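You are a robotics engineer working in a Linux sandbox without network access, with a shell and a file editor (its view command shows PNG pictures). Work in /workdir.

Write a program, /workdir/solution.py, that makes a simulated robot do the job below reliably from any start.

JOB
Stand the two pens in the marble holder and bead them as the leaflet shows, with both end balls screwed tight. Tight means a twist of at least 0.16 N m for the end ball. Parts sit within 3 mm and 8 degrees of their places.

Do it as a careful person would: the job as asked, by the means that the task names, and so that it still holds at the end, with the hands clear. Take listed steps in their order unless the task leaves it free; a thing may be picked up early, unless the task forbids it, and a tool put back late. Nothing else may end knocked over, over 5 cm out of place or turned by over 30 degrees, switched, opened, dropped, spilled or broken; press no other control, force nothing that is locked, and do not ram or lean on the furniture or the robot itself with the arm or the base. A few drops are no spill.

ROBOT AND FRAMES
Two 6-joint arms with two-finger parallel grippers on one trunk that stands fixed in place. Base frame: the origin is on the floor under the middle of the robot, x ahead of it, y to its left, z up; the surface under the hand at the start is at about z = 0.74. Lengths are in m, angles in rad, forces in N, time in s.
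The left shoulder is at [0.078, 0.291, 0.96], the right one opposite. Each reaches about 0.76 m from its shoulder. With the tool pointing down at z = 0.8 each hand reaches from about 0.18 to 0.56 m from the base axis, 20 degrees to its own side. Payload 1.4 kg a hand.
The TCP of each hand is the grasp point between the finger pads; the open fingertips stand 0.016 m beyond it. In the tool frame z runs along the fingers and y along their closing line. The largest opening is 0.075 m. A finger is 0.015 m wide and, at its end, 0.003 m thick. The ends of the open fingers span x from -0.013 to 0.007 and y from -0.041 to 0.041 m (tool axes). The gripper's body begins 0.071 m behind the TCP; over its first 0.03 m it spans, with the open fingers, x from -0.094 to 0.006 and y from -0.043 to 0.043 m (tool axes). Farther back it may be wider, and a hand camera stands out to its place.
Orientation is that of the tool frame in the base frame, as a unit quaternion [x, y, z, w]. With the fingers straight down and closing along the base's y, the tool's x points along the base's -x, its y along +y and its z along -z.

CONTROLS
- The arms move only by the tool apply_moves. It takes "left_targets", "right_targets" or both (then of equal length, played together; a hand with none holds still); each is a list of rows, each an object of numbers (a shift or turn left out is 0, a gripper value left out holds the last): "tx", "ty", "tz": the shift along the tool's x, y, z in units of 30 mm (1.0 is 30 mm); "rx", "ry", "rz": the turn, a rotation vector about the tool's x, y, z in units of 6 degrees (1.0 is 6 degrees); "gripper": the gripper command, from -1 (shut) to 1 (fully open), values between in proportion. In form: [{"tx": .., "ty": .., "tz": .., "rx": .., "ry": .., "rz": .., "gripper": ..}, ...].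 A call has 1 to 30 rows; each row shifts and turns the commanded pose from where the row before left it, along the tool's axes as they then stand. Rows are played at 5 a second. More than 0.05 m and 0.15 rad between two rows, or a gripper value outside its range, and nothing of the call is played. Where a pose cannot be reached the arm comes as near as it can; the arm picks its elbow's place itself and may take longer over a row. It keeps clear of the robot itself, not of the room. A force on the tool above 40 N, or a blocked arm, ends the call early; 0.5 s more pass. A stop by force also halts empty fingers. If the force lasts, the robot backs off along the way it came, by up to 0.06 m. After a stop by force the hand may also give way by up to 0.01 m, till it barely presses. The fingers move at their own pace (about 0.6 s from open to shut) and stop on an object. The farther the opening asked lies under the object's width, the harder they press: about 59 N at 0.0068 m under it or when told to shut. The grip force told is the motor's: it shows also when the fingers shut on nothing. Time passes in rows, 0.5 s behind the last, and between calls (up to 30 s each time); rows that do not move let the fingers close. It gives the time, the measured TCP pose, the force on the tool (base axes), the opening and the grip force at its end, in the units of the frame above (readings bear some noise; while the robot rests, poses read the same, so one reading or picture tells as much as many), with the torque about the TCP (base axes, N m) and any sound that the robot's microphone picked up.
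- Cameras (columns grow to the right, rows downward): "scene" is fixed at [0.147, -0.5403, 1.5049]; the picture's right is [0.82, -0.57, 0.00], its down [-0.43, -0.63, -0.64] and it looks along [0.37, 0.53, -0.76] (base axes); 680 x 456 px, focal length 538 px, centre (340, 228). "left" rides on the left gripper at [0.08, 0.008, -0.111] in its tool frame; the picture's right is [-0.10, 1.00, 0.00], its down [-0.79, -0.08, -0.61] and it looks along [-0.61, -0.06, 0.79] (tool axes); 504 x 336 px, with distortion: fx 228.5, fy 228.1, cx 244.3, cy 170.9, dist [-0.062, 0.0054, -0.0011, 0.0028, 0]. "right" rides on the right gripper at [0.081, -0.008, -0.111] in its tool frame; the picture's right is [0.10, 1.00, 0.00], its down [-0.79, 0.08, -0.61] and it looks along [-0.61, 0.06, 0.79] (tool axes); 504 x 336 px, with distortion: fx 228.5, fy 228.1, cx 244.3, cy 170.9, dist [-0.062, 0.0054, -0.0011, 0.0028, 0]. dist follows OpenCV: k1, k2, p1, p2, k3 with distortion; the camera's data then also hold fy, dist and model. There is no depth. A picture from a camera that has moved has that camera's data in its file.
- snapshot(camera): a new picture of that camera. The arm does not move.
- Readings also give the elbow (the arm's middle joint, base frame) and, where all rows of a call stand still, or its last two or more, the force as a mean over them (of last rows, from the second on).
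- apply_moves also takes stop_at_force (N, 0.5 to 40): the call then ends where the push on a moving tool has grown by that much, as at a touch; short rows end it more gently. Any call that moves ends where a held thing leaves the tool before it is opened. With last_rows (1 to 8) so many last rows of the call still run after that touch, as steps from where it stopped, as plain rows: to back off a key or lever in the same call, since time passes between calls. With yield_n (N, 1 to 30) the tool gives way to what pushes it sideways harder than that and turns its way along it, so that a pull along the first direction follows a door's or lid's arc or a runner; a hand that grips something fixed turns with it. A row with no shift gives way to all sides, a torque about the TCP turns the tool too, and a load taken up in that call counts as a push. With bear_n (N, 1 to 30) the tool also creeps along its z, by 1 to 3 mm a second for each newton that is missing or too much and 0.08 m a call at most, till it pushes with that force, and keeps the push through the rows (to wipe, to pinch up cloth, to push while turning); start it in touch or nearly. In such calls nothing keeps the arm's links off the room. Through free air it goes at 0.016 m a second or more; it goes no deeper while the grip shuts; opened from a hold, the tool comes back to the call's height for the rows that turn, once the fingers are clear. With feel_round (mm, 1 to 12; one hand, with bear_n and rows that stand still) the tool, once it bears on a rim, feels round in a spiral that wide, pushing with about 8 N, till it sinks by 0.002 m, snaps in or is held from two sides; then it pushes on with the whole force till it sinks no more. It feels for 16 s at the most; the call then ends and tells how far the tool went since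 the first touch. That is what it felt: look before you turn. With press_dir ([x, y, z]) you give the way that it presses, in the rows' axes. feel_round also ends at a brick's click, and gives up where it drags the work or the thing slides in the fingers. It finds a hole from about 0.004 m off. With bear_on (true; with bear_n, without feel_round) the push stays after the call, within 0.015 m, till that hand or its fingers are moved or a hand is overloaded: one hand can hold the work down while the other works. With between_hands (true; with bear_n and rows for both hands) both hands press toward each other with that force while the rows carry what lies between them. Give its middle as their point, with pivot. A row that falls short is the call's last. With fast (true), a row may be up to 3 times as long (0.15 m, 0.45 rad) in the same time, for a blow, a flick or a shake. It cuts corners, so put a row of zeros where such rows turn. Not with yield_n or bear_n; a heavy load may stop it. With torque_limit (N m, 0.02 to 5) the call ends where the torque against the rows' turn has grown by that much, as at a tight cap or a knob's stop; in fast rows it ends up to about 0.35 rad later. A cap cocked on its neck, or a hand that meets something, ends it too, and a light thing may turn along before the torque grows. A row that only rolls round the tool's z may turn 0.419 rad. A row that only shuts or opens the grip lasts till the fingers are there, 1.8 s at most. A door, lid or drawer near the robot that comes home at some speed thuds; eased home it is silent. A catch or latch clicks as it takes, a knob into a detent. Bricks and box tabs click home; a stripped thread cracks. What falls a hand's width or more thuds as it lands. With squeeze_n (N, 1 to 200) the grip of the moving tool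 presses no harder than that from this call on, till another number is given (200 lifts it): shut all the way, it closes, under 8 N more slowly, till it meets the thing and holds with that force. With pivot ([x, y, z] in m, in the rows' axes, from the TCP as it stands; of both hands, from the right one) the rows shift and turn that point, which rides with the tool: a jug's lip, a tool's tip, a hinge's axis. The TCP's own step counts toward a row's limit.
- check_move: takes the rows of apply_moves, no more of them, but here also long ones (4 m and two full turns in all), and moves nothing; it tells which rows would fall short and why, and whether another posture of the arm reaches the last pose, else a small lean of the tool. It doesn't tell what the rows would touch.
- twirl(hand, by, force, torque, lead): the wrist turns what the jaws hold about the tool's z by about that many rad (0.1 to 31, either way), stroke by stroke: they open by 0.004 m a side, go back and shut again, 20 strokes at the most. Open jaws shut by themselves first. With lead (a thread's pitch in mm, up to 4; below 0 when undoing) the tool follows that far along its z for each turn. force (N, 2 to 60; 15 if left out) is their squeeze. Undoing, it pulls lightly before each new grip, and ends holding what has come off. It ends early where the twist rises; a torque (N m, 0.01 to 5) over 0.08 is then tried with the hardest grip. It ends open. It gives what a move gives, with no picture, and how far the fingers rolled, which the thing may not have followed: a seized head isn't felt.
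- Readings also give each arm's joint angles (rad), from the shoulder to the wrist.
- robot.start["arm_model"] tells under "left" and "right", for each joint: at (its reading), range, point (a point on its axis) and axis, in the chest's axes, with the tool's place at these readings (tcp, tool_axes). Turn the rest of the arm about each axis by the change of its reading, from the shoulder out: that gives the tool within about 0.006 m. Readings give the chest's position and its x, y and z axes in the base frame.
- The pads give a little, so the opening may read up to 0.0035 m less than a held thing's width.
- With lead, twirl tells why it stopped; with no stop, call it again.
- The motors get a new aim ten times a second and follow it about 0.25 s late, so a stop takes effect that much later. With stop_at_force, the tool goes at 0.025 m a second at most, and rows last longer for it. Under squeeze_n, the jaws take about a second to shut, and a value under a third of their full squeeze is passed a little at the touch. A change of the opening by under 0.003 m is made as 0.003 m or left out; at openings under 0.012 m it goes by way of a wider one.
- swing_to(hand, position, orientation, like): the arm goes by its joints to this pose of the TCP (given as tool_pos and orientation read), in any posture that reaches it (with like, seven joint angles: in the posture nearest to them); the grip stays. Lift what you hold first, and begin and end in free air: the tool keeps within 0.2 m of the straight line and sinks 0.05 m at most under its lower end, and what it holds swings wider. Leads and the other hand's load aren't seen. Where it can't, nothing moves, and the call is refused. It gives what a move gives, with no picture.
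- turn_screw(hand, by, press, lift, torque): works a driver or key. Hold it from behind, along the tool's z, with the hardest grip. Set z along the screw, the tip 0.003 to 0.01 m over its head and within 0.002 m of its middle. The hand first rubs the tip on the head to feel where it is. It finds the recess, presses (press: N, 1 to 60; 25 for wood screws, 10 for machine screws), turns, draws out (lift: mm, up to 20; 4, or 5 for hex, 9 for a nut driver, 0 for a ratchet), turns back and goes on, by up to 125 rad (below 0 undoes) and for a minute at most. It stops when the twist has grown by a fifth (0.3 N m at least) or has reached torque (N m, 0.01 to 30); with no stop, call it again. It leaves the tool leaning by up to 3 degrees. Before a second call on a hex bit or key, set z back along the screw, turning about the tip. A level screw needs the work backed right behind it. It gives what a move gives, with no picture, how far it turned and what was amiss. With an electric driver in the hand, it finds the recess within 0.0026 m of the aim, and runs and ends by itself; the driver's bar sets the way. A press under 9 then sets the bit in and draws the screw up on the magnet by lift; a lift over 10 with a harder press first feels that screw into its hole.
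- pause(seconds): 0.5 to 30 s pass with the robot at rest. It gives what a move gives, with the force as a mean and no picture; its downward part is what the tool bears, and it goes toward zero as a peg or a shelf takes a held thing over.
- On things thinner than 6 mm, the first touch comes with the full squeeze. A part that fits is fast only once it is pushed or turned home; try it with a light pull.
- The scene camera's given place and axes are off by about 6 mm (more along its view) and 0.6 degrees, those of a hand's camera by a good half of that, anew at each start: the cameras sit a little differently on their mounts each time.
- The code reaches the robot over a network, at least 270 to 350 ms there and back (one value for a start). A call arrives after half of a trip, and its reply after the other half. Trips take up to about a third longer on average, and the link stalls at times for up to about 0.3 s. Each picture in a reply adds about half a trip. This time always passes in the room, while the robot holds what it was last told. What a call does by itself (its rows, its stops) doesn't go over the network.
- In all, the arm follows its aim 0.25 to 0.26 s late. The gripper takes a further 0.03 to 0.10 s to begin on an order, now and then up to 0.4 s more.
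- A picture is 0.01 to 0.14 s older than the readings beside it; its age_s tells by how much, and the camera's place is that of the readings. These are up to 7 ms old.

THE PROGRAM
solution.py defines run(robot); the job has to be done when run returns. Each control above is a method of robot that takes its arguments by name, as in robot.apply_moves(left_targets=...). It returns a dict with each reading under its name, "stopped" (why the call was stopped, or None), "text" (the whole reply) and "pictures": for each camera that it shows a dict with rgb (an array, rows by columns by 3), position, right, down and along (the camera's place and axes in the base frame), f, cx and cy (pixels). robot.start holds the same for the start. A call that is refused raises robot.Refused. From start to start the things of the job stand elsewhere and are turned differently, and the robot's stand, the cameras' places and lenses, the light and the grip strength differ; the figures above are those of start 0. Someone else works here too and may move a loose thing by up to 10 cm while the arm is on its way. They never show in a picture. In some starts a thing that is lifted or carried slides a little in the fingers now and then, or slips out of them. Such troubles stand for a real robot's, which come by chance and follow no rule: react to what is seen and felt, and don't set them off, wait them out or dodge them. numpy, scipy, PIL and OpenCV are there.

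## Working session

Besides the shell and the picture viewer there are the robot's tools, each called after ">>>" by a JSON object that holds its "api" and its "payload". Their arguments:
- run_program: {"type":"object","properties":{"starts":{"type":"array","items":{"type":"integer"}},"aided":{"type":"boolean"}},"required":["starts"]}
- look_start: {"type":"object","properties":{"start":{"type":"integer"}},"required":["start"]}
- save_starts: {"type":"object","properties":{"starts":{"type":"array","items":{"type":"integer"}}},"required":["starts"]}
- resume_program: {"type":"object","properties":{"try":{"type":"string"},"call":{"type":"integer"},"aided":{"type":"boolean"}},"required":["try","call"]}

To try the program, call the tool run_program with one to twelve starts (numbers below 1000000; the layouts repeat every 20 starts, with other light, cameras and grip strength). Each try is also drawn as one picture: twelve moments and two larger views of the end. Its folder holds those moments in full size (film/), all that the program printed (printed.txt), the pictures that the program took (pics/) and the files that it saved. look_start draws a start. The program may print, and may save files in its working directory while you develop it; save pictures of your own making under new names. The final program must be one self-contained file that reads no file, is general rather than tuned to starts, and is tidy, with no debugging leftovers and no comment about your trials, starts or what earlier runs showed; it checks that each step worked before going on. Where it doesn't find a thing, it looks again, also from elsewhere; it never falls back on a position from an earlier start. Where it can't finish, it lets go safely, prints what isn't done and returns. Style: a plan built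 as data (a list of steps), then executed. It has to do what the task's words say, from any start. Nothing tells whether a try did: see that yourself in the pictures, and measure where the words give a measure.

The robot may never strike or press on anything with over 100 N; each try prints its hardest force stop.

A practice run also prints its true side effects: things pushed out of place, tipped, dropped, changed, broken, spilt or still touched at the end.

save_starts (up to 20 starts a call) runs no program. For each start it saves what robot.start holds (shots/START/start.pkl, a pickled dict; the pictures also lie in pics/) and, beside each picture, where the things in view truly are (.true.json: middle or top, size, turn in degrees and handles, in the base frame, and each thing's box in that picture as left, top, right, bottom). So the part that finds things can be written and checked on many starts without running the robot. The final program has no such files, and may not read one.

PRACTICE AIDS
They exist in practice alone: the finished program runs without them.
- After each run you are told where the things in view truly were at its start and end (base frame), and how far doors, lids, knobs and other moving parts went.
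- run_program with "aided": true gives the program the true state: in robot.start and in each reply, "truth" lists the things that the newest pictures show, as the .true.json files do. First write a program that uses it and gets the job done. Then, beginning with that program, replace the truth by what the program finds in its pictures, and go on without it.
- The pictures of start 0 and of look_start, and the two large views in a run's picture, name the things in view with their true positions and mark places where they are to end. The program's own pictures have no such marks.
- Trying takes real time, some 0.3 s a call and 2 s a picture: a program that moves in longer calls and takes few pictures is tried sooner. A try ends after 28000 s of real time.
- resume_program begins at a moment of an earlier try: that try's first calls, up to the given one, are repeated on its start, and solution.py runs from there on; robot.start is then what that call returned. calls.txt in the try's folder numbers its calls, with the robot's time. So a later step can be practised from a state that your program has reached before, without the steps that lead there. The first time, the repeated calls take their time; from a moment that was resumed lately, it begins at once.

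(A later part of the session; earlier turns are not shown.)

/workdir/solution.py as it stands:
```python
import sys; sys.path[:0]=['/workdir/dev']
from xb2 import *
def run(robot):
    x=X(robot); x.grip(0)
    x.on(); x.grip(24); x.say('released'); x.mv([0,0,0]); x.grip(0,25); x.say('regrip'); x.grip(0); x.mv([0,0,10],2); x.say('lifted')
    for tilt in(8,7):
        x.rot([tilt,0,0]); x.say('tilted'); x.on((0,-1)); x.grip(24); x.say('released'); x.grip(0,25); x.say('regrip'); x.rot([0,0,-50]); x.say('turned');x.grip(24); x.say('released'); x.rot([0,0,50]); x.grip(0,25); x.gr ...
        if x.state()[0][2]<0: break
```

View /workdir/tmp/a.png

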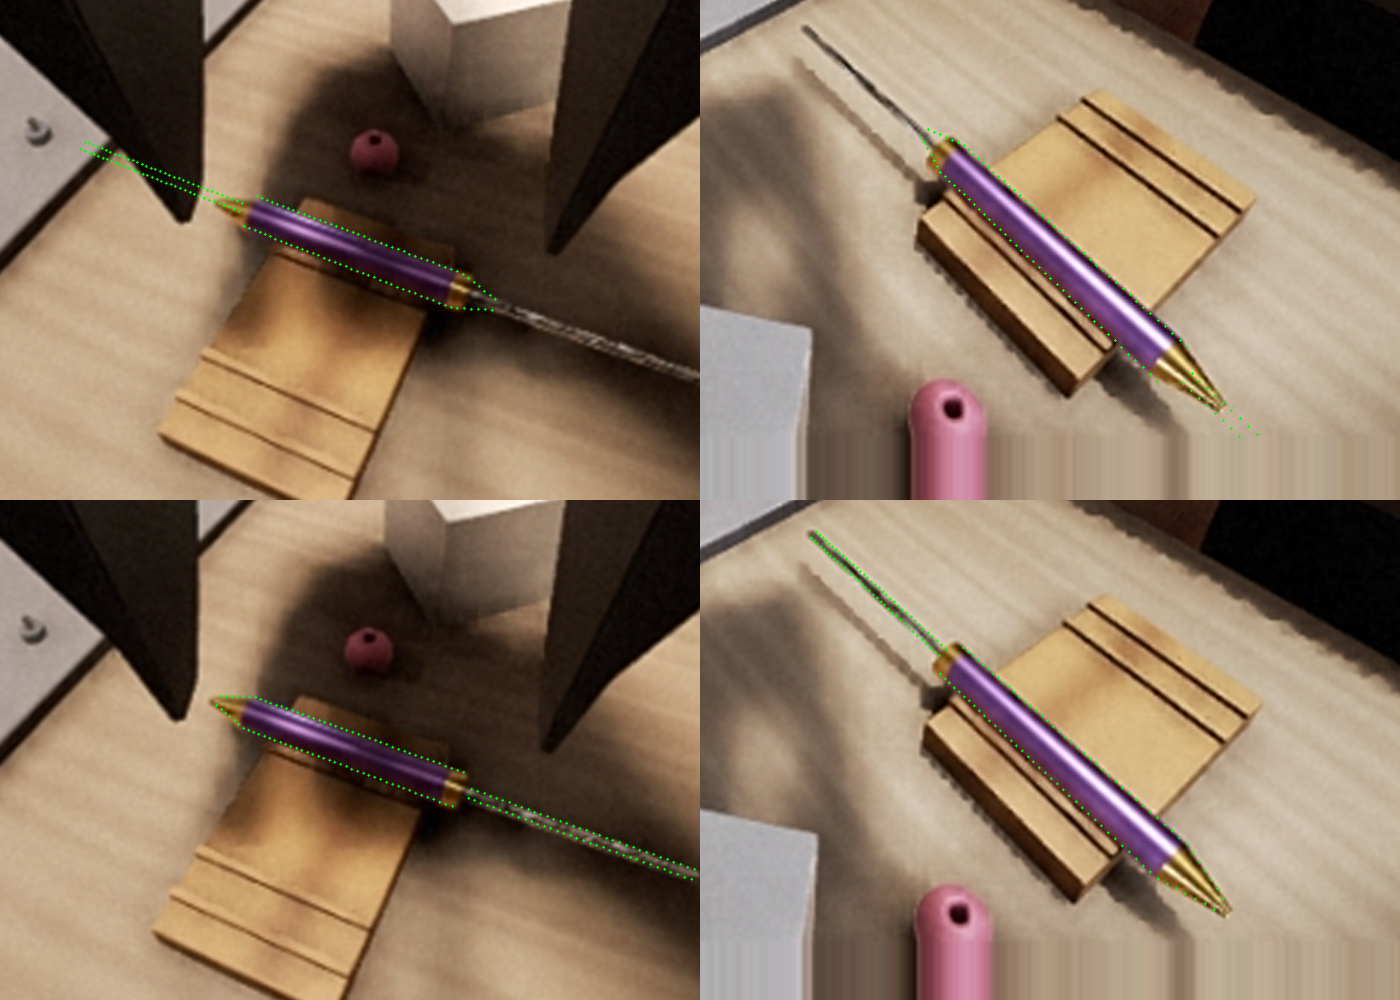

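```bash
cd /workdir; ls; wc -l src/*.py; ls dev; cat dev/go.sh; cat src/p1_core.py
```

```text
dev
pics
runs
shots
solution.py
src
start0
tmp
   472 src/p1_core.py
   174 src/p2a_view.py
   128 src/p2b_maps.py
    97 src/p3_calib.py
   501 src/p4_scene.py
   351 src/p5_plan.py
   196 src/p6_look.py
   358 src/p7_hands.py
    98 src/p8_job.py
  2375 total
__pycache__
aik.py
build.py
cal0.py
cal_0.pkl
cal_14.pkl
cal_15.pkl
cal_7.pkl
choose.py
ck.py
collect.py
data.py
devlog.py
ed.py
fake.py
fing.py
go.sh
gt.py
hyst.py
last.py
lib.py
mont.py
pics.py
probe.py
probe2.py
prog.py
replay.py
selfc.py
selfc2.py
shim.py
showlog.py
survey0.py
sv.py
sweep.py
t1.py
t10.py
t11.py
t12.py
t13.py
t14.py
t15.py
t16.py
t17.py
t18.py
t19.py
t2.py
t20.py
t21.py
t22.py
t23.py
t24.py
t25.py
t26.py
t27.py
t28.py
t29.py
t3.py
t30.py
t31.py
t32.py
t33.py
t34.py
t35.py
t36.py
t37.py
t38.py
t39.py
t4.py
t5.py
t6.py
t7.py
t8.py
tips.py
xb.py
xb2.py
#!/bin/bash
# builds the program; go.sh [arguments for shim.run]
cd /workdir/dev; python3 -c "import build; build.module()" || exit 1
cat > /workdir/solution.py <<F
import sys; sys.path[:0]=['/workdir/dev']
import shim
def run(robot): shim.run(robot,$1)
F
"""Stand two pens in the marble holder, bead them as the leaflet shows and screw on the end balls.

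The arms' readings are several degrees off, so the program first surveys the table with both hand
cameras and fits the arms' errors and the places of the parts to those pictures. It then works
through PLAN. Every step looks again before it acts, checks its result and is repeated if need be.
"""
import itertools
from contextlib import contextmanager
from dataclasses import dataclass, field, replace
from functools import cached_property

import cv2
import numpy as np
from scipy.optimize import linear_sum_assignment
from scipy.spatial.transform import Rotation

cv2.setNumThreads(1)


class Trouble(Exception):
    """A step could not be done, or did not have the effect that it should have."""


# ----------------------------------------------------------------------------------------------
# Geometry
# ----------------------------------------------------------------------------------------------

TABLE = 0.74
UP = np.array([0.0, 0.0, 1.0])


def dot(a, b):
    return np.einsum("...i,...i", a, b)


def norm(v):
    return np.sqrt(dot(v, v))


def unit(v):
    return v / np.maximum(norm(v), 1e-12)[..., None]


def largest(v):
    return np.maximum(np.maximum(v[..., 0], v[..., 1]), v[..., 2])


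def level(angle):
    """The horizontal unit vector with this heading."""
    return np.stack([np.cos(angle), np.sin(angle), np.zeros_like(angle)], -1)


def heading_of(v):
    return np.arctan2(v[..., 1], v[..., 0])


def turn(vector):
    """Rotation matrices from rotation vectors."""
    vector = np.asarray(vector, float)
    return Rotation.from_rotvec(vector.reshape(-1, 3)).as_matrix().reshape(vector.shape + (3,))


def turn_vector(matrix):
    return Rotation.from_matrix(matrix).as_rotvec()


def attitude(heading, pitch, roll=0.0):
    """Tool axes (columns), from radians. All zero is fingers down; pitch tips them ahead."""
    heading, pitch, roll = (np.asarray(a, float)[..., None]
                            for a in np.broadcast_arrays(heading, pitch, roll))
    ahead = level(heading[..., 0])
    left = np.cross(UP, ahead)
    side = np.cos(roll) * left + np.sin(roll) * UP
    down = np.sin(roll) * left - np.cos(roll) * UP
    z = np.cos(pitch) * down + np.sin(pitch) * ahead
    return np.stack([np.cross(side, z), side, z], -1)


def frame_along(z):
    """Some axes (columns) whose third one is z."""
    x = unit(np.cross(z, [1.0, 0.0, 0.0] if abs(z[2]) > 0.7 else UP))
    return np.stack([x, np.cross(z, x), z], -1)


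def grid(*values):
    """All combinations of the given values, as one flat array for each argument."""
    return [a.ravel() for a in np.meshgrid(*values, indexing="ij")]


def degrees_from(first, last, step):
    return np.radians(np.arange(first, last + 1e-6, step))


@dataclass
class Box:
    """An obstacle: a box with rounded edges, which makes it a ball or a rod if it is thin."""
    middle: np.ndarray
    half: tuple
    axes: np.ndarray = field(default_factory=lambda: np.eye(3))
    radius: float = 0.0

    def distance(self, points):
        beyond = np.abs((points - self.middle) @ self.axes) - self.half
        return norm(np.maximum(beyond, 0)) + np.minimum(largest(beyond), 0) - self.radius

    def hides(self, eye, points):
        """Whether the box lies between the eye and the points."""
        start, way = (eye - self.middle) @ self.axes, (points - eye) @ self.axes + 1e-9
        half = np.copysign(np.add(self.half, self.radius), way)
        enter, leave = largest((-half - start) / way), -largest((start - half) / way)
        return (enter < leave) & (enter < 1) & (leave > 0)


# ----------------------------------------------------------------------------------------------
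# Arms
# ----------------------------------------------------------------------------------------------

SHOULDER_OUT, UPPER_ARM, FOREARM, FOREARM_BEND, WRIST = 0.02, 0.26407, 0.25226, 0.24004, 0.074
TCP_FROM_WRIST = np.array([0.04403, 0.0, 0.16636])
JOINTS = [0, 1, 3, 4, 5, 6]
MID_POSTURE = np.array([0.5, 0.2, 1.8, 0.9, 1.57, 0.0])
FULLY_OPEN = 0.075
ROBOT_STAND = Box(np.array([-0.1, 0.0, 0.81]), (0.258, 0.6, 0.048))

# The hand as balls in the tool frame: x, z and radius for a finger; x, y, z and radius for the rest.
FINGER_BALLS = np.array([
    [0.003, 0.014, 0.002], [-0.005, 0.014, 0.002],
    [0.002, 0.005, 0.003], [-0.005, 0.005, 0.003], [-0.012, 0.005, 0.003],
    [0.001, -0.006, 0.004], [-0.010, -0.006, 0.004], [-0.020, -0.006, 0.004],
    [0.000, -0.018, 0.005], [-0.015, -0.018, 0.005], [-0.029, -0.018, 0.005],
    [-0.003, -0.034, 0.009], [-0.022, -0.034, 0.008], [-0.042, -0.036, 0.007],
    [-0.008, -0.056, 0.014], [-0.035, -0.056, 0.013], [-0.060, -0.052, 0.011],
    [-0.084, -0.056, 0.010]])
PALM_BALLS = np.array(
    [[x, y, -0.086, 0.019] for x in (-0.011, -0.044, -0.077) for y in (-0.026, 0.0, 0.026)]
    + [[-0.044, 0, -0.125, 0.036], [-0.044, 0, -0.166, 0.042],
       [0.022, 0, -0.112, 0.010], [0.052, 0, -0.116, 0.012], [0.083, 0, -0.122, 0.017]])
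LINK_RADIUS = 0.047

# What the readings leave out, as slices of an arm's error vector, and how large each part may be.
OFFSET, SAG, GAIN = slice(0, 6), slice(6, 12), slice(12, 18)
BASE_TURN, BASE_SHIFT, LENS_TURN, LENS_SHIFT = (slice(i, i + 3) for i in (18, 21, 24, 27))
ERROR_SPREAD = np.r_[[0.02] * 3, [0.05] * 3, [0.003] * 3, [0.015] * 3, [0.012] * 6,
                     [0.015] * 3, [0.008] * 3, [0.005] * 3, [0.0005] * 3]


class Arm:
    """One arm: its kinematics, the errors of its readings and its present state.

    Joint vectors are always as read. Poses are true ones unless their name says 'read'.
    """

    def __init__(self, name, start):
        self.name = name
        self.side = 1 if name == "right" else -1
        self.base = np.array([0.06, -0.3 * self.side, 0.96])
        self.low, self.high = np.array(start["arm_model"][name]["range"])[JOINTS].T
        self.error = np.zeros(len(ERROR_SPREAD))
        self.expected_error = np.zeros(len(ERROR_SPREAD))
        self.table_tone = np.zeros(3, np.float32)
        self.load = np.zeros((0, 4))
        self.mounts = []
        self.read(start)
        self.aim = self.q.copy()
        self.note_mount(start["pictures"][name])

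    def read(self, reply):
        """Take over the readings of a reply."""
        axes = self.chain(np.array(reply[f"{self.name}_joint angles"])[JOINTS])[1]
        self.q = self.solve(np.array(reply[f"{self.name}_tool_pos"]), axes)[0]
        self.width = reply[f"{self.name}_gripper_width"]
        self.squeeze = reply[f"{self.name}_grasp_force"]
        self.force = np.array(reply[f"{self.name}_wrist_force"])
        self.torque = np.array(reply[f"{self.name}_wrist_torque"])

    def note_mount(self, picture):
        """Average where the pictures' data put the camera in the tool frame."""
        point, axes = self.chain(self.q)[:2]
        lens = np.stack([picture[key] for key in ("right", "down", "along")], -1)
        self.mounts.append(np.r_[axes.T @ (picture["position"] - point), turn_vector(axes.T @ lens)])
        mean = np.mean(self.mounts, 0)
        self.mount_read = mean[:3], turn(mean[3:])

    def chain(self, q):
        """Forward kinematics: the TCP, the tool's axes, and each joint's point and axis."""
        q = np.asarray(q, float)
        out = level(self.side * q[..., 0])
        across = np.cross(UP, out)

        def link(angle):
            return np.sin(angle)[..., None] * out + np.cos(angle)[..., None] * UP

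        tilt = q[..., 1:4].sum(-1)
        shoulder = self.base + SHOULDER_OUT * out
        elbow = shoulder + UPPER_ARM * link(q[..., 1])
        knuckle = elbow + FOREARM * link(q[..., 1] + q[..., 2] - FOREARM_BEND)
        wrist = knuckle + WRIST * link(tilt)
        swing, spin = self.side * (np.pi / 2 - q[..., 4:5]), self.side * q[..., 5:6]
        hinge = link(tilt + np.pi / 2)
        z = np.cos(swing) * link(tilt) + np.sin(swing) * across
        x = np.cos(spin) * hinge + np.sin(spin) * np.cross(z, hinge)
        axes = np.stack([x, np.cross(z, x), z], -1)
        points = np.stack([self.base + 0 * out, shoulder, elbow, knuckle, wrist, wrist], -2)
        pivots = np.stack([self.side * UP + 0 * out, across, across, across,
                           self.side * hinge, self.side * z], -2)
        return wrist + axes @ TCP_FROM_WRIST, axes, points, pivots

    def solve(self, point, axes):
        """Inverse kinematics: the joints, and how far (rad) they stay from their limits."""
        wrist = point - axes @ TCP_FROM_WRIST - self.base
        bearing = heading_of(wrist)
        out = level(bearing)
        x, y, z = np.moveaxis(np.broadcast_to(axes, wrist.shape + (3,)), -1, 0)
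        tilt = np.arctan2(dot(z, out), z[..., 2]) % (2 * np.pi)
        far = norm(wrist[..., :2]) - SHOULDER_OUT - WRIST * np.sin(tilt)
        high = wrist[..., 2] - WRIST * np.cos(tilt)
        cosine = (far**2 + high**2 - UPPER_ARM**2 - FOREARM**2) / (2 * UPPER_ARM * FOREARM)
        bend = np.arccos(np.clip(cosine, -1, 1))
        lift = np.arctan2(far, high) - np.arctan2(FOREARM * np.sin(bend),
                                                  UPPER_ARM + FOREARM * np.cos(bend))
        hinge = np.cos(tilt)[..., None] * out - np.sin(tilt)[..., None] * UP
        swing = np.arcsin(np.clip(dot(z, np.cross(UP, out)), -1, 1))
        q = np.stack([self.side * bearing, lift, bend + FOREARM_BEND,
                      tilt - lift - bend - FOREARM_BEND, np.pi / 2 - self.side * swing,
                      self.side * np.arctan2(-dot(y, hinge), dot(x, hinge))], -1)
        slack = np.minimum(np.minimum(q - self.low, self.high - q).min(-1), bend - 0.25)
        return q, np.minimum(slack, 1.3 - np.abs(swing))

    def error_terms(self, q):
        """What the offset, the sag and the gain of each joint are multiplied by."""
        tcp, _, points, pivots = self.chain(q)
        shoulder, elbow, knuckle, wrist = (points[..., i, :] for i in (1, 2, 3, 4))
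        masses = [((shoulder + elbow) / 2, 1.4, 2), ((elbow + knuckle) / 2, 1.0, 3),
                  ((knuckle + wrist) / 2, 0.45, 4), (wrist, 0.4, 5), (0.6 * wrist + 0.4 * tcp, 0.7, 6)]
        weight = sum(-9.81 * mass * (np.arange(6) < carried_by)
                     * np.cross(pivots, middle[..., None, :] - points)[..., 2]
                     for middle, mass, carried_by in masses)
        return np.stack([np.ones_like(weight), weight, q - MID_POSTURE], -2)

    def joint_error(self, q):
        return (self.error_terms(q) * self.error[:GAIN.stop].reshape(3, 6)).sum(-2)

    def true_chain(self, q):
        """Like chain, but where the arm truly is at these readings."""
        tcp, axes, points, pivots = self.chain(q + self.joint_error(q))
        skew, base = turn(self.error[BASE_TURN]), self.base + self.error[BASE_SHIFT]
        return ((tcp - self.base) @ skew.T + base, skew @ axes,
                (points - self.base) @ skew.T + base, pivots @ skew.T)

    def pose(self, q=None):
        return self.true_chain(self.q if q is None else q)[:2]

    def joints_for(self, point, axes):
        """The readings that put the tool at a true pose, and their distance from the limits."""
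        skew = turn(self.error[BASE_TURN])
        true, slack = self.solve((point - self.base - self.error[BASE_SHIFT]) @ skew + self.base,
                                 skew.T @ axes)
        q = true - self.joint_error(true - self.joint_error(true))
        room = np.minimum(np.minimum(q - self.low, self.high - q).min(-1),
                          q[..., 2] - FOREARM_BEND - 0.25)
        return q, np.minimum(room, slack + 0.1)

    def mount(self):
        """The camera's true place and axes in the tool frame."""
        point, axes = self.mount_read
        skew = turn(self.error[LENS_TURN])
        return skew @ point + self.error[LENS_SHIFT], skew @ axes

    def camera(self, q):
        tcp, axes = self.pose(q)
        point, lens = self.mount()
        return tcp + axes @ point, axes @ lens

    def sight(self, q, rays, points):
        """By how much (rad) the rays of pictures taken at q miss these points, and how that
        changes with the points and with the arm's errors."""
        tcp, axes, joints, pivots = self.true_chain(q)
        shift, lens = self.mount()
        reach = points - tcp - axes @ shift
        first = unit(np.cross(rays, [0.0, 1.0, 0.0]))
        across = np.stack([first, np.cross(rays, first)], -2) @ np.swapaxes(axes @ lens, -1, -2)
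        by_point = across / norm(reach)[:, None, None]
        by_joint = np.cross(pivots, points[:, None] - joints)[:, None] * self.error_terms(q)[..., None]
        fixed, tool = np.broadcast_to(np.eye(3), axes.shape), np.swapaxes(axes, -1, -2)
        moves = np.concatenate([by_joint.reshape(len(points), -1, 3),
                                np.cross(fixed, (points - self.base)[:, None]), fixed,
                                np.cross(tool, (points - tcp)[:, None]), tool], 1)
        return dot(by_point, reach[:, None]), by_point, -by_point @ np.swapaxes(moves, -1, -2)

    def hand_balls(self, width):
        """The hand and its load as rows of x, y, z (tool frame) and radius."""
        x, z, radius = FINGER_BALLS.T
        fingers = [np.stack([x, sign * (width / 2 + radius), z, radius], -1) for sign in (-1, 1)]
        return np.vstack(fingers + [PALM_BALLS, self.load])

    def balls(self, chain, width):
        """Middles and radii of balls that fill the hand and the forearm, hand first."""
        tcp, axes, points, _ = chain
        hand = self.hand_balls(width)
        share = np.linspace(0, 1, 5)[:, None]
        forearm = points[..., 3:4, :] * (1 - share) + points[..., 2:3, :] * share
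        middles = tcp[..., None, :] + hand[:, :3] @ np.swapaxes(axes, -1, -2)
        return np.concatenate([middles, forearm], -2), np.r_[hand[:, 3], [LINK_RADIUS] * 5]

    def self_clearance(self, q, width, other, other_q=None, other_width=None):
        """Room (m) to the stand, to the own upper arm and to the other arm.

        The robot itself goes by the readings, so the hands' bodies also keep apart as read.
        """
        chain = self.chain(q)
        middles, radii = self.balls(chain, width)
        room = (ROBOT_STAND.distance(middles) - radii).min(-1) - 0.005
        hand, shoulder = middles[..., :-5, :], chain[2][..., 1:2, :]
        for start, way in ((shoulder, chain[2][..., 2:3, :] - shoulder), (self.base, -0.1 * UP)):
            share = np.clip(dot(hand - start, way) / dot(way, way), 0, 1)[..., None]
            room = np.minimum(room, (norm(hand - start - share * way) - radii[:-5]).min(-1) - 0.065)
        other_q = other.q if other_q is None else other_q
        for ours, chain, first in ((middles, other.chain(other_q), 2 * len(FINGER_BALLS)),
                                   (self.balls(self.true_chain(q), width)[0], other.true_chain(other_q), 0)):
            theirs, their_radii = (part[first:] for part in other.balls(chain, other_width or other.width))
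            ours = ours[..., first:, :]
            squares = dot(ours, ours)[..., None] + dot(theirs, theirs) - 2 * ours @ theirs.T
            gaps = np.sqrt(np.maximum(squares, 0)) - radii[first:, None] - their_radii
            margins = np.where(radii[first:, None] + their_radii > 0.025, 0.008, 0.002)
            room = np.minimum(room, (gaps - margins).min((-1, -2)))
        return room

    def clearance(self, q, width, obstacles):
        """Room (m) to the table and the obstacles, less a margin that grows away from the tips."""
        middles, radii = self.balls(self.true_chain(q), width)
        reach = norm(self.hand_balls(0)[:, :3] - [0, 0, 0.014])
        radii = radii + np.r_[np.minimum(0.04 * reach, 0.006), [0.01] * 5]
        room = (middles[..., 2] - TABLE - radii).min(-1)
        flat, size = middles.reshape(-1, 3), np.tile(radii, room.size)
        gaps = np.full(len(flat), np.inf)
        for box in obstacles:
            extent = np.abs(box.axes) @ box.half + box.radius + 0.03
            near = np.flatnonzero(flat[:, 2] - size < box.middle[2] + extent[2])
            near = near[(np.abs(flat[near, :2] - box.middle[:2]) < extent[:2] + size[near, None]).all(-1)]
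            gaps[near] = np.minimum(gaps[near], box.distance(flat[near]) - size[near])
        return np.minimum(np.minimum(room, 0.03), gaps.reshape(middles.shape[:-1]).min(-1))


# ----------------------------------------------------------------------------------------------
# Motion
# ----------------------------------------------------------------------------------------------

ROW_KEYS = ("tx", "ty", "tz", "rx", "ry", "rz")
ROW_UNITS = np.r_[[0.03] * 3, [np.radians(6)] * 3]
FAST, STEADY, SLOW, CREEP = 1.0, 0.6, 0.25, 0.05


class Motion:
    """Drives the arms along paths that are given in joint readings."""

    def __init__(self, robot):
        self.robot = robot
        self.arms = [Arm(name, robot.start) for name in ("left", "right")]

    def other(self, arm):
        return self.arms[arm is self.arms[0]]

    def call(self, control, **arguments):
        try:
            reply = getattr(self.robot, control)(**arguments)
        except self.robot.Refused as refusal:
            raise Trouble(f"the robot refused {control}: {refusal}") from None
        for arm in self.arms:
            arm.read(reply)
        return reply

    @staticmethod
    def rows(arm, path, pace):
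        """Rows that shift the arm's aim as the path runs, easing out at its end."""
        fine = np.vstack([np.linspace(a, b, int(np.abs(b - a).max() / 0.02) + 2)[:-1]
                          for a, b in zip(path, path[1:])] + [path[-1]])
        tcp, axes = arm.chain(fine)[:2]
        swing = norm(turn_vector(np.swapaxes(axes[:-1], 1, 2) @ axes[1:]))
        cost = np.max([norm(np.diff(tcp, axis=0)) / 0.036, swing / 0.115,
                       np.abs(np.diff(fine, axis=0)).max(1) / 0.15], 0) / pace
        spent = np.r_[0, np.cumsum(cost + 1e-9)]
        brake = 0.25 * (spent[-1] > 1)
        marks = np.r_[np.linspace(0, spent[-1] - brake, int(spent[-1] - brake) + 2), [spent[-1]] * bool(brake)]
        aims = np.stack([np.interp(marks, spent, joint) for joint in fine.T], -1) + arm.aim - path[0]
        tcp, axes = arm.chain(aims)[:2]
        back = np.swapaxes(axes[:-1], 1, 2)
        steps = np.c_[dot(back, np.diff(tcp, axis=0)[:, None]), turn_vector(back @ axes[1:])] / ROW_UNITS
        arm.aim = aims[-1]
        return [dict(zip(ROW_KEYS, step)) for step in steps.tolist()]

    def follow(self, arm, path, pace=STEADY, touch=None, start=None):
        """Move along a path of joints. With touch (N), stop at that force and tell if it did."""
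        rows = self.rows(arm, np.vstack([arm.q if start is None else start, path]), pace)
        options = {"stop_at_force": touch} if touch else {}
        for first in range(0, len(rows), 30):
            reply = self.call("apply_moves", **{f"{arm.name}_targets": rows[first:first + 30]}, **options)
            short = "out of reach" in reply["text"]
            if reply["stopped"] or short:
                arm.aim = arm.q.copy()
                if touch and not short:
                    return True
                raise Trouble(f"the {arm.name} arm stopped: {reply['stopped'] or 'out of reach'}")
        return False

    def slide(self, arm, point, axes=None, pace=SLOW, touch=None):
        """Move the tool along a straight line."""
        begin, old = arm.pose()
        swing = np.zeros(3) if axes is None else turn_vector(axes @ old.T)
        count = int(max(norm(point - begin) / 0.01, norm(swing) / 0.08)) + 1
        share = np.arange(1, count + 1)[:, None] / count
        path, slack = arm.joints_for(begin + share * (point - begin), turn(share * swing) @ old)
        if slack.min() < 0:
            raise Trouble(f"the {arm.name} arm cannot reach along the line")
        return self.follow(arm, path, pace, touch)

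    def settle(self, arm, point, tolerance=0.0005):
        """Nudge the tool till the readings put it at a point. Its height matters less."""
        for _ in range(6):
            tcp = arm.pose()[0]
            if norm((point - tcp) * [1, 1, 0.5]) < tolerance:
                break
            self.slide(arm, tcp + (0.7 if norm(point - tcp) < 0.003 else 1) * (point - tcp))

    def grip(self, arm, width, squeeze=200):
        row = {"gripper": 2 * width / FULLY_OPEN - 1}
        self.call("apply_moves", **{f"{arm.name}_targets": [row]}, squeeze_n=squeeze)

    def room(self, arm, q, obstacles, width=None):
        width = arm.width if width is None else width
        return np.minimum(arm.clearance(q, width, obstacles),
                          arm.self_clearance(q, width, self.other(arm)))

    @staticmethod
    def retreats(arm, q):
        """Postures above and behind the given one, drawn in or out if the arm needs it."""
        point, axes = arm.pose(q)
        ways = np.array([[0.04, 0], [0.09, 0], [0.15, 0], [0, 0.07], [0.08, 0.1]]) @ [UP, -axes[:, 2]]
        inward = np.array([0, 0.03, -0.03, 0.06, 0.1])[:, None] * unit((arm.base - point) * [1, 1, 0])
        options, slack = arm.joints_for(point + ways[:, None] + inward, axes)
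        return [row[np.argmax(able)] for row, able in zip(options, slack > 0.05) if able.any()] or [q]

    def route(self, arm, goal, obstacles):
        """A path of joints to the goal that keeps well clear of everything, or the next best, or None."""
        ends = self.room(arm, np.array([arm.q, goal]), obstacles)
        chance, tight = np.random.default_rng(0), []
        first, last = self.retreats(arm, arm.q), self.retreats(arm, goal)
        vias = [[]] + [[q] for q in first + last] + [[a, b] for a in first for b in last]
        vias.sort(key=lambda via: norm(np.diff([arm.q] + via + [goal], axis=0)).sum())
        vias += [[chance.choice(first), np.clip((arm.q + goal) / 2 + chance.normal([0, -0.3, 0, 0, 0, 0], 0.3),
                                                arm.low + 0.3, arm.high - 0.3), chance.choice(last)]
                 for _ in range(40)]
        for via in vias:
            stops = [arm.q] + via + [goal]
            path = np.vstack([np.linspace(a, b, int(np.abs(b - a).max() / 0.025) + 2)[1:]
                              for a, b in zip(stops, stops[1:])])
            gone = np.cumsum(norm(np.diff(arm.chain(np.vstack([arm.q, path]))[0], axis=0)))
            wanted = np.minimum(ends[0] + 0.15 * gone, ends[1] + 0.15 * (gone[-1] - gone)) - 0.002
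            room = self.room(arm, path, obstacles)
            lack = (np.minimum(wanted, 0.013) - room).max()
            if lack <= 0:
                return path
            if (room > np.minimum(wanted - 0.002, 0.004)).all():
                tight.append((lack + 0.01 * gone[-1], path))
        return min(tight, key=lambda option: option[0], default=(0, None))[1]

    def travel(self, arm, goal, obstacles, pace=FAST):
        path = self.route(arm, goal, obstacles)
        if path is None:
            raise Trouble(f"the {arm.name} arm has no clear way")
        self.follow(arm, path, pace)
```

```bash
cd /workdir; cat src/p2a_view.py src/p2b_maps.py src/p3_calib.py
```

```text
# ----------------------------------------------------------------------------------------------
# Pictures
# ----------------------------------------------------------------------------------------------

# In the tool frame, with y counted from the pad: a finger's corners, and its outline in the picture.
FINGER_CORNERS = np.array([[0.006, 0.003, 0.016], [0.006, 0, 0.016], [-0.007, 0, 0.016],
                           [0.006, 0.027, -0.052], [0.006, 0.027, -0.08], [0.006, 0, -0.08],
                           [-0.03, 0, -0.02], [-0.09, 0, -0.06]])
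PALM_CORNERS = np.array([[0.006, y, z] for y in (-0.05, 0.05) for z in (-0.06, -0.11)])
FINGER_OUTLINE = np.array([[5.2, 23.6, -49.0], [5.2, 8.4, -11.3], [5.2, 3.8, 15.0], [5.2, 2.6, 16.6],
                           [-4.5, 0, 14.5], [-15.2, 0, 0.7], [-36.2, 0, -31.3]]) / 1000

PIXEL = 1 / 228

# Log colours to redness, blueness and lightness. Lightness counts less, as shadows change it.
TO_TONE = np.array([[1, -1, 0], [0, -1, 1], [0.12, 0.16, 0.07]], np.float32)


def climb(score, start, steps, rounds=5, first=2):
    """The best point of a vectorised score, and its value, searched on ever finer grids."""
    best, steps = np.array(start, float), np.array(steps, float)
    for reach in [first] + [2 if len(steps) < 4 else 1] * rounds:
        options = best + np.stack(grid(*[np.arange(-reach, reach + 1)] * len(steps)), -1) * steps
        values = np.concatenate([score(part) for part in np.array_split(options, len(options) // 300 + 1)])
        best, steps = options[np.argmax(values)], steps * (0.4 if len(steps) < 4 else 0.65)
    return best, values.max()


def circle(count):
    return level(np.arange(count) * 2 * np.pi / count)


def pick_pixels(image, pixels):
    """The image's values at these pixel positions; zero outside it."""
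    flat = np.zeros(((pixels.size // 2048 + 1) * 1024, 2), np.float32)
    flat[:pixels.size // 2] = pixels.reshape(-1, 2)
    values = cv2.remap(image, flat.reshape(-1, 1024, 2), None, cv2.INTER_LINEAR)
    values = values.reshape((-1,) + image.shape[2:])[:pixels.size // 2]
    return values.reshape(pixels.shape[:-1] + image.shape[2:])


class View:
    """A picture from a hand camera, with the readings at which it was taken."""

    def __init__(self, arm, other, picture):
        self.arm, self.q, self.width = arm, arm.q.copy(), arm.width
        middles, radii = other.balls(other.true_chain(other.q), other.width)
        load = np.arange(len(other.load)) + 2 * len(FINGER_BALLS) + len(PALM_BALLS)
        self.other_arm = np.delete(middles, load, 0), np.delete(radii, load)
        self.rgb = np.ascontiguousarray(picture["rgb"], np.uint8)
        self.focal = np.array([picture["f"], picture["fy"]], np.float32)
        self.middle = np.array([picture["cx"], picture["cy"]], np.float32)
        self.distortion = [float(k) for k in picture["dist"]]
        self.place()

    def place(self):
        self.eye, self.axes = self.arm.camera(self.q)

    def pixels(self, local):
        """Pixel positions of points given in the camera's own frame."""
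        x, y, z = np.moveaxis(local.astype(np.float32), -1, 0)
        behind = z < 0.3 * (np.abs(x) + np.abs(y))
        z = np.where(behind, np.float32(1), z)
        x, y = np.where(behind, np.float32(3), x / z), y / z
        k1, k2, p1, p2, k3 = self.distortion
        r2 = x * x + y * y
        scale = 1 + r2 * (k1 + r2 * (k2 + r2 * k3)) + 2 * (p1 * y + p2 * x)
        return np.stack([x * scale + p2 * r2, y * scale + p1 * r2], -1) * self.focal + self.middle

    def project(self, points):
        return self.pixels((points - self.eye) @ self.axes)

    def ray_to(self, points):
        return unit((points - self.eye) @ self.axes)

    @cached_property
    def open_area(self):
        """1 where the own hand leaves the picture free, else 0."""
        point, lens = self.arm.mount()
        area = np.ones(self.rgb.shape[:2], np.uint8)
        finger = FINGER_CORNERS + [0, self.width / 2, 0]
        for corners in (finger, finger * [1, -1, 1], PALM_CORNERS):
            outline = self.pixels((corners - point) @ lens).round().astype(np.int32)
            cv2.fillConvexPoly(area, cv2.convexHull(outline), 0)
        return cv2.erode(area, np.ones((3, 3), np.uint8), borderValue=0)

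    @cached_property
    def clear_area(self):
        """Like open_area, but also without the other arm."""
        area = self.open_area.copy()
        middles, radii = self.other_arm
        rims = middles[:, None] + 1.2 * radii[:, None, None] * (circle(8) @ self.axes.T)
        for rim in rims[(((rims - self.eye) @ self.axes)[..., 2] > 0.4 * norm(rims - self.eye)).all(-1)]:
            cv2.fillConvexPoly(area, cv2.convexHull(self.project(rim).round().astype(np.int32)), 0)
        return area

    def shows(self, points, screens=()):
        """Which points are in the picture and hidden neither by an arm nor by one of the boxes."""
        seen = np.array(pick_pixels(self.clear_area, self.project(points)) > 0)
        for box in screens:
            seen[seen.copy()] = ~box.hides(self.eye, points[seen])
        return seen

    def tones(self, blur):
        """The picture in tones, counted from that of the table."""
        tones = np.log(self.rgb + np.float32(16)) @ TO_TONE.T - self.arm.table_tone
        return cv2.GaussianBlur(tones, (0, 0), blur)

    @cached_property
    def sharp(self):
        return self.tones(0.6)

    def forget(self):
        """Drop the picture itself; the readings stay for the calibration."""
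        for name in ("rgb", "open_area", "clear_area", "sharp"):
            self.__dict__.pop(name, None)


def fit_mount(views):
    """How far the camera sits from its given place, told by the outline of the open fingers."""
    view = views[0]
    point, lens = view.arm.mount_read
    share = np.linspace(0.05, 0.95, 10)[:, None]
    edges, outward = [], []
    for side in (1, -1):
        corners = (FINGER_OUTLINE + [0, view.width / 2, 0]) * [1, side, 1] - point
        for a, b in zip(corners, corners[1:]):
            along = unit(view.pixels(b @ lens) - view.pixels(a @ lens))
            edges += list(a + share * (b - a))
            outward += [side * along[::-1] * [-1, 1]] * len(share)
    backdrop = np.percentile([v.rgb.mean(-1) for v in views], 70, axis=0).astype(np.float32)
    shift = np.zeros(3)
    for blur, step, reach in ((3.0, 0.002, 7), (1.0, 0.0005, 3)):
        slope = np.dstack(np.gradient(cv2.GaussianBlur(backdrop, (0, 0), blur))[::-1])
        shift = climb(lambda shifts: dot(pick_pixels(slope, view.pixels((edges - shifts[:, None]) @ lens)),
                                         outward).mean(-1), shift, [step] * 3, 3, reach)[0]
    return shift


def edge_score(view, points, normals, gap=1.0, weights=1.0, paired=False):
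    """How sharply the tone changes across an outline, given as points and normals in space.

    If its two halves are paired as the sides of something long, the weaker side counts for both.
    """
    rays = points - view.eye
    across = normals - rays * (dot(normals, rays) / dot(rays, rays))[..., None]
    across = unit(across) * (norm(rays) * PIXEL * gap)[..., None]
    inner, outer = (pick_pixels(view.sharp, view.project(points + way)) for way in (-across, across))
    step = norm(inner - outer)
    if paired:
        step = 0.2 * step + 0.8 * np.minimum(step, np.roll(step, step.shape[-1] // 2, -1))
    return (weights * step / (step + 0.2)).mean(-1)


def solid_outline(profile, axis, toward, count=32):
    """The outline of a small convex solid of revolution seen from a direction, about its middle."""
    ways = circle(count) @ frame_along(toward).T
    along = (axis @ ways.T)[..., None]
    support = (along * profile[:, 0] + np.sqrt(np.maximum(1 - along**2, 0)) * profile[:, 1]).max(-1)
    reach = support[..., None, :] / np.maximum(ways @ ways.T, 1e-3)
    return reach.min(-1)[..., None] * ways, ways[reach.argmin(-1)]


def measure(view, middle, outline, search, weights=1.0):
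    """Shift an outline across the line of sight to where it fits best. Gives that place and the fit."""
    points, normals = outline
    across = frame_along(unit(view.eye - middle))[:, :2].T
    step = 0.7 * PIXEL * norm(view.eye - middle)
    shift, fit = climb(lambda shifts: edge_score(
        view, middle + (shifts @ across)[:, None] + points, normals, weights=weights),
        [0, 0], [step, step], 2, int(search / step) + 1)
    return middle + shift @ across, fit


# ----------------------------------------------------------------------------------------------
# Maps of the table
# ----------------------------------------------------------------------------------------------

WORK_AREA = np.array([[0.10, -0.56], [0.80, 0.44]])
CELL = 0.002


def area_grid(height, area=WORK_AREA, spacing=CELL):
    """Points (rows along x, columns along y) that cover an area at one height."""
    x, y = np.meshgrid(*(np.arange(low, high, spacing) for low, high in area.T), indexing="ij")
    return np.stack([x, y, np.full_like(x, height)], -1)


def table_tone(views):
    """The tone that the table has in one camera's pictures."""
    points = area_grid(TABLE, np.array([[0.22, -0.36], [0.48, 0.28]]), 0.01)
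    return np.median(np.vstack([pick_pixels(view.tones(1.5), view.project(points))[view.shows(points)]
                                for view in views]), 0)


def tone_map(views, points, screens=()):
    """The median tone that the pictures show at the points; that of the table where none does."""
    layers = np.full((len(views),) + points.shape, np.nan, np.float32)
    for layer, view in zip(layers, views):
        seen = view.shows(points, screens) & (unit(view.eye - points)[..., 2] > 0.3)
        tones = pick_pixels(view.tones(0.8), view.project(points[seen]))
        wood = tones[norm(tones[:, :2]) < 0.07, 2]
        layer[seen] = tones - [0, 0, np.median(wood) if len(wood) > 500 else 0]
    middle = np.isfinite(layers).sum(0) // 2
    layers.sort(0)
    return np.nan_to_num(np.take_along_axis(layers, middle[None], 0)[0])


def likeness(tones, tone, spread):
    return np.exp(-0.5 * norm((tones - np.float32(tone)) / np.float32(spread))**2)


def matches(evidence, points, template, yaws, count=1):
    """The best places, with yaw and score, for a template of weighted rectangles (x, y, half x, half y)."""
    reach = max(np.hypot(abs(x) + half_x, abs(y) + half_y) for _, x, y, half_x, half_y in template)
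    steps = np.arange(-int(reach / CELL) - 1, int(reach / CELL) + 2) * CELL
    offsets = np.stack(np.meshgrid(steps, steps, [0], indexing="ij"), -1)[:, :, 0]
    scores, best_yaws = np.full(evidence.shape, -9, np.float32), np.zeros(evidence.shape)
    for yaw in yaws:
        local, kernel = (offsets @ turn(yaw * UP))[..., :2], 0
        for weight, *middle, half_x, half_y in template:
            cover = np.clip(([half_x, half_y] - np.abs(local - middle)) / CELL + 0.5, 0, 1).prod(-1)
            kernel = kernel + weight * cover / cover.sum()
        response = cv2.filter2D(np.float32(evidence), -1, np.float32(kernel), borderType=cv2.BORDER_CONSTANT)
        best_yaws[response > scores] = yaw
        scores = np.maximum(scores, response)
    found = scores == cv2.dilate(scores, np.ones((21, 21), np.uint8))
    order = np.argsort(-scores[found])[:count]
    return list(zip(points[found][order], best_yaws[found][order], scores[found][order]))


def patches(mask, points, least):
    """The points of each connected patch of a mask that is larger than an area."""
    _, labels, sizes, _ = cv2.connectedComponentsWithStats(np.uint8(mask))
    return [np.float32(points[labels == label, :2])
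            for label in 1 + np.flatnonzero(sizes[1:, cv2.CC_STAT_AREA] * CELL**2 > least)]


def smoothed(mask, operation, span):
    return cv2.morphologyEx(np.uint8(mask), operation, cv2.getStructuringElement(cv2.MORPH_ELLIPSE, (span, span)))


def frame_template(half_x, half_y, rim):
    """A template for a rectangle that differs from a rim round it."""
    return ([(1.0, 0, 0, half_x, half_y)]
            + [(-0.25, side * (half_x + rim), 0, rim, half_y) for side in (1, -1)]
            + [(-0.25, 0, side * (half_y + rim), half_x, rim) for side in (1, -1)])


def blob_map(view, points, screens=()):
    """For a grid of points: which are in sight, how much a ball of a bead's size there stands out
    from all round it, and its tone, with the lightness counted from that of its surroundings."""
    seen = (view.shows(points, screens) & (unit(view.eye - points)[..., 2] > 0.42)
            & (norm(view.eye - points) < 0.6))
    strength, tone = np.zeros(seen.shape, np.float32), np.zeros(points.shape, np.float32)
    if not seen.any():
        return seen, strength, tone
    local = ((points[seen] - view.eye) @ view.axes).astype(np.float32)
    side = unit(np.cross(local, np.float32([0, 1, 0])))
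    middle, tones = view.pixels(local), view.tones(0.9)
    right, below = (view.pixels(local + 0.001 * way) - middle for way in (side, unit(np.cross(local, side))))

    def ring(image, millimetres, count):
        return np.array([pick_pixels(image, middle + millimetres * (float(x) * right + float(y) * below))
                         for x, y, _ in circle(count)])

    inside, around = ring(tones, 5, 6), ring(tones, 13, 12)
    mean = inside.mean(0)
    strength[seen] = np.sort(norm(around - mean), 0)[:4].mean(0) - norm(inside - mean).mean(0)
    mean[:, 2] -= np.median(around[..., 2], 0)
    tone[seen] = mean
    seen[seen.copy()] = ring(view.clear_area, 10, 8).min(0) > 0
    return seen, strength * seen, tone


def peaks(image, least, span):
    """Where an image, smoothed, is above a level and the highest within a span of cells."""
    image = cv2.GaussianBlur(np.float32(image), (0, 0), 0.8)
    return (image == cv2.dilate(image, np.ones((span, span), np.uint8))) & (image > least)


def find_blobs(view):
    """The rays, tones and strengths of the clear blobs in one picture."""
    points = area_grid(0.752)
    _, strength, tone = blob_map(view, points)
    found = peaks(strength, 0.11, 11)
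    return view.ray_to(points[found]), tone[found], strength[found]


def shared_blobs(views, points, screens):
    """The places, tones and strengths of the blobs on which the pictures agree."""
    count, total, tones = 0, 0, 0
    for view in views:
        seen, strength, tone = blob_map(view, points, screens)
        weight = seen * np.minimum(1, 0.33 / norm(view.eye - points))**2
        count, total = count + weight, total + weight * strength
        tones = tones + (weight * (np.maximum(strength, 0) + 1e-4))[..., None] * np.dstack([tone, seen])
    strength = total / (count + 0.5)
    found = peaks(strength, 0.02, 11)
    return points[found], tones[found, :3] / (tones[found, 3:] + 1e-9), strength[found]


# ----------------------------------------------------------------------------------------------
# Calibration
# ----------------------------------------------------------------------------------------------


@dataclass(eq=False)
class Mark:
    """A point of the scene that pictures are tied to, with where it is expected and how surely."""
    place: np.ndarray
    expected: np.ndarray
    spread: tuple
    sightings: list = field(default_factory=list)


class Calibration:
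    """Fits the arms' errors and the places of the marks to everything that has been sighted."""

    def __init__(self, arms):
        self.arms = arms
        self.views = []
        self.marks = []
        self.size = 2 * len(ERROR_SPREAD)

    def sight(self, views, rays, points):
        """Arm.sight for rays from pictures of both arms."""
        miss, by_point = np.zeros((len(rays), 2)), np.zeros((len(rays), 2, 3))
        by_error = np.zeros((len(rays), 2, 2, len(ERROR_SPREAD)))
        for i, arm in enumerate(self.arms):
            own = np.array([view.arm is arm for view in views])
            if own.any():
                miss[own], by_point[own], by_error[own, :, i] = arm.sight(
                    np.array([view.q for view in views])[own], rays[own], points[own])
        return miss, by_point, by_error.reshape(len(rays), 2, -1)

    def correct(self, matrix, slope):
        """One Gauss-Newton step. The first unknowns are the errors; the steps of the others are returned."""
        spread = np.tile(ERROR_SPREAD, 2)
        matrix[:self.size, :self.size] += np.diag(spread**-2)
        slope[:self.size] += np.concatenate([a.error - a.expected_error for a in self.arms]) / spread**2
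        step = -np.linalg.solve(matrix, slope)
        for arm, part in zip(self.arms, np.split(step[:self.size], 2)):
            arm.error += part
        for view in self.views:
            view.place()
        return step[self.size:]

    def bootstrap(self, views):
        """Draw blobs of like tone from different pictures together, and make marks of them."""
        found = [(view, *blob) for view in views for blob in zip(*find_blobs(view))]
        owners, rays, tones, strengths = (np.array(column) for column in zip(*found))
        trust = np.minimum(strengths, 0.3)**2
        alike = (np.exp(-(norm((tones[:, None] - tones) * [1, 1, 0.5]) / 0.25)**2)
                 * np.sqrt(np.outer(trust, trust)) / 0.09 * (owners[:, None] != owners))
        for radius in np.geomspace(0.035, 0.003, 25):
            ways = np.array([view.axes @ ray for view, ray in zip(owners, rays)])
            eyes = np.array([view.eye for view in owners])
            ground = eyes + ways * ((0.752 - eyes[:, 2]) / ways[:, 2])[:, None]
            _, by_point, by_error = self.sight(owners, rays, ground)
            moves = -np.linalg.solve(by_point[..., :2], by_error)
            pull = alike * np.exp(-0.5 * (norm(ground[:, None] - ground) / radius)**2)
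            shared = pull / np.sqrt(np.outer(pull.sum(1) + 1, pull.sum(1) + 1))
            web = (np.diag(shared.sum(1)) - shared) / radius**2
            self.correct(sum(moves[:, k].T @ web @ moves[:, k] for k in (0, 1)),
                         sum(moves[:, k].T @ web @ ground[:, k] for k in (0, 1)))
        free = np.ones(len(ground), bool)
        for seed in np.argsort(-pull.sum(1)):
            group = np.flatnonzero(free & (alike[seed] > 0.03) & (norm(ground - ground[seed]) < 0.007))
            if free[seed] and len(group) >= 3:
                group = np.r_[seed, group]
                free[norm(ground - ground[seed]) < 0.012] = False
                place = ground[group].mean(0)
                self.marks.append(Mark(place, place, (0.03, 0.03, 0.008),
                                       [(owners[i], rays[i], 1.0) for i in group[1:]]))
        return self.adjust(6)

    def adjust(self, rounds=2):
        """Bundle adjustment, robust to wrong sightings. Returns the median miss in pixels."""
        index, views, rays, spread = (np.array(column) for column in zip(*(
            (i, *sighting) for i, mark in enumerate(self.marks) for sighting in mark.sightings)))
        expected = np.array([mark.expected for mark in self.marks])
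        firmness = np.ravel([mark.spread for mark in self.marks])**-2
        for _ in range(rounds):
            places = np.array([mark.place for mark in self.marks])
            miss, by_point, by_error = self.sight(views, rays, places[index])
            by_marks = np.zeros((len(rays), 2, len(places), 3))
            by_marks[np.arange(len(rays)), :, index] = by_point
            weight = 1 / np.hypot(spread * PIXEL, norm(miss) / 1.5)
            rows = np.dstack([by_error, by_marks.reshape(len(rays), 2, -1)]) * weight[:, None, None]
            rows = rows.reshape(2 * len(rays), -1)
            matrix, slope = rows.T @ rows, rows.T @ (miss * weight[:, None]).ravel()
            matrix[self.size:, self.size:] += np.diag(firmness)
            slope[self.size:] += (places - expected).ravel() * firmness
            for mark, step in zip(self.marks, self.correct(matrix, slope).reshape(-1, 3)):
                mark.place = mark.place + step
        return np.median(norm(miss)) / PIXEL
```

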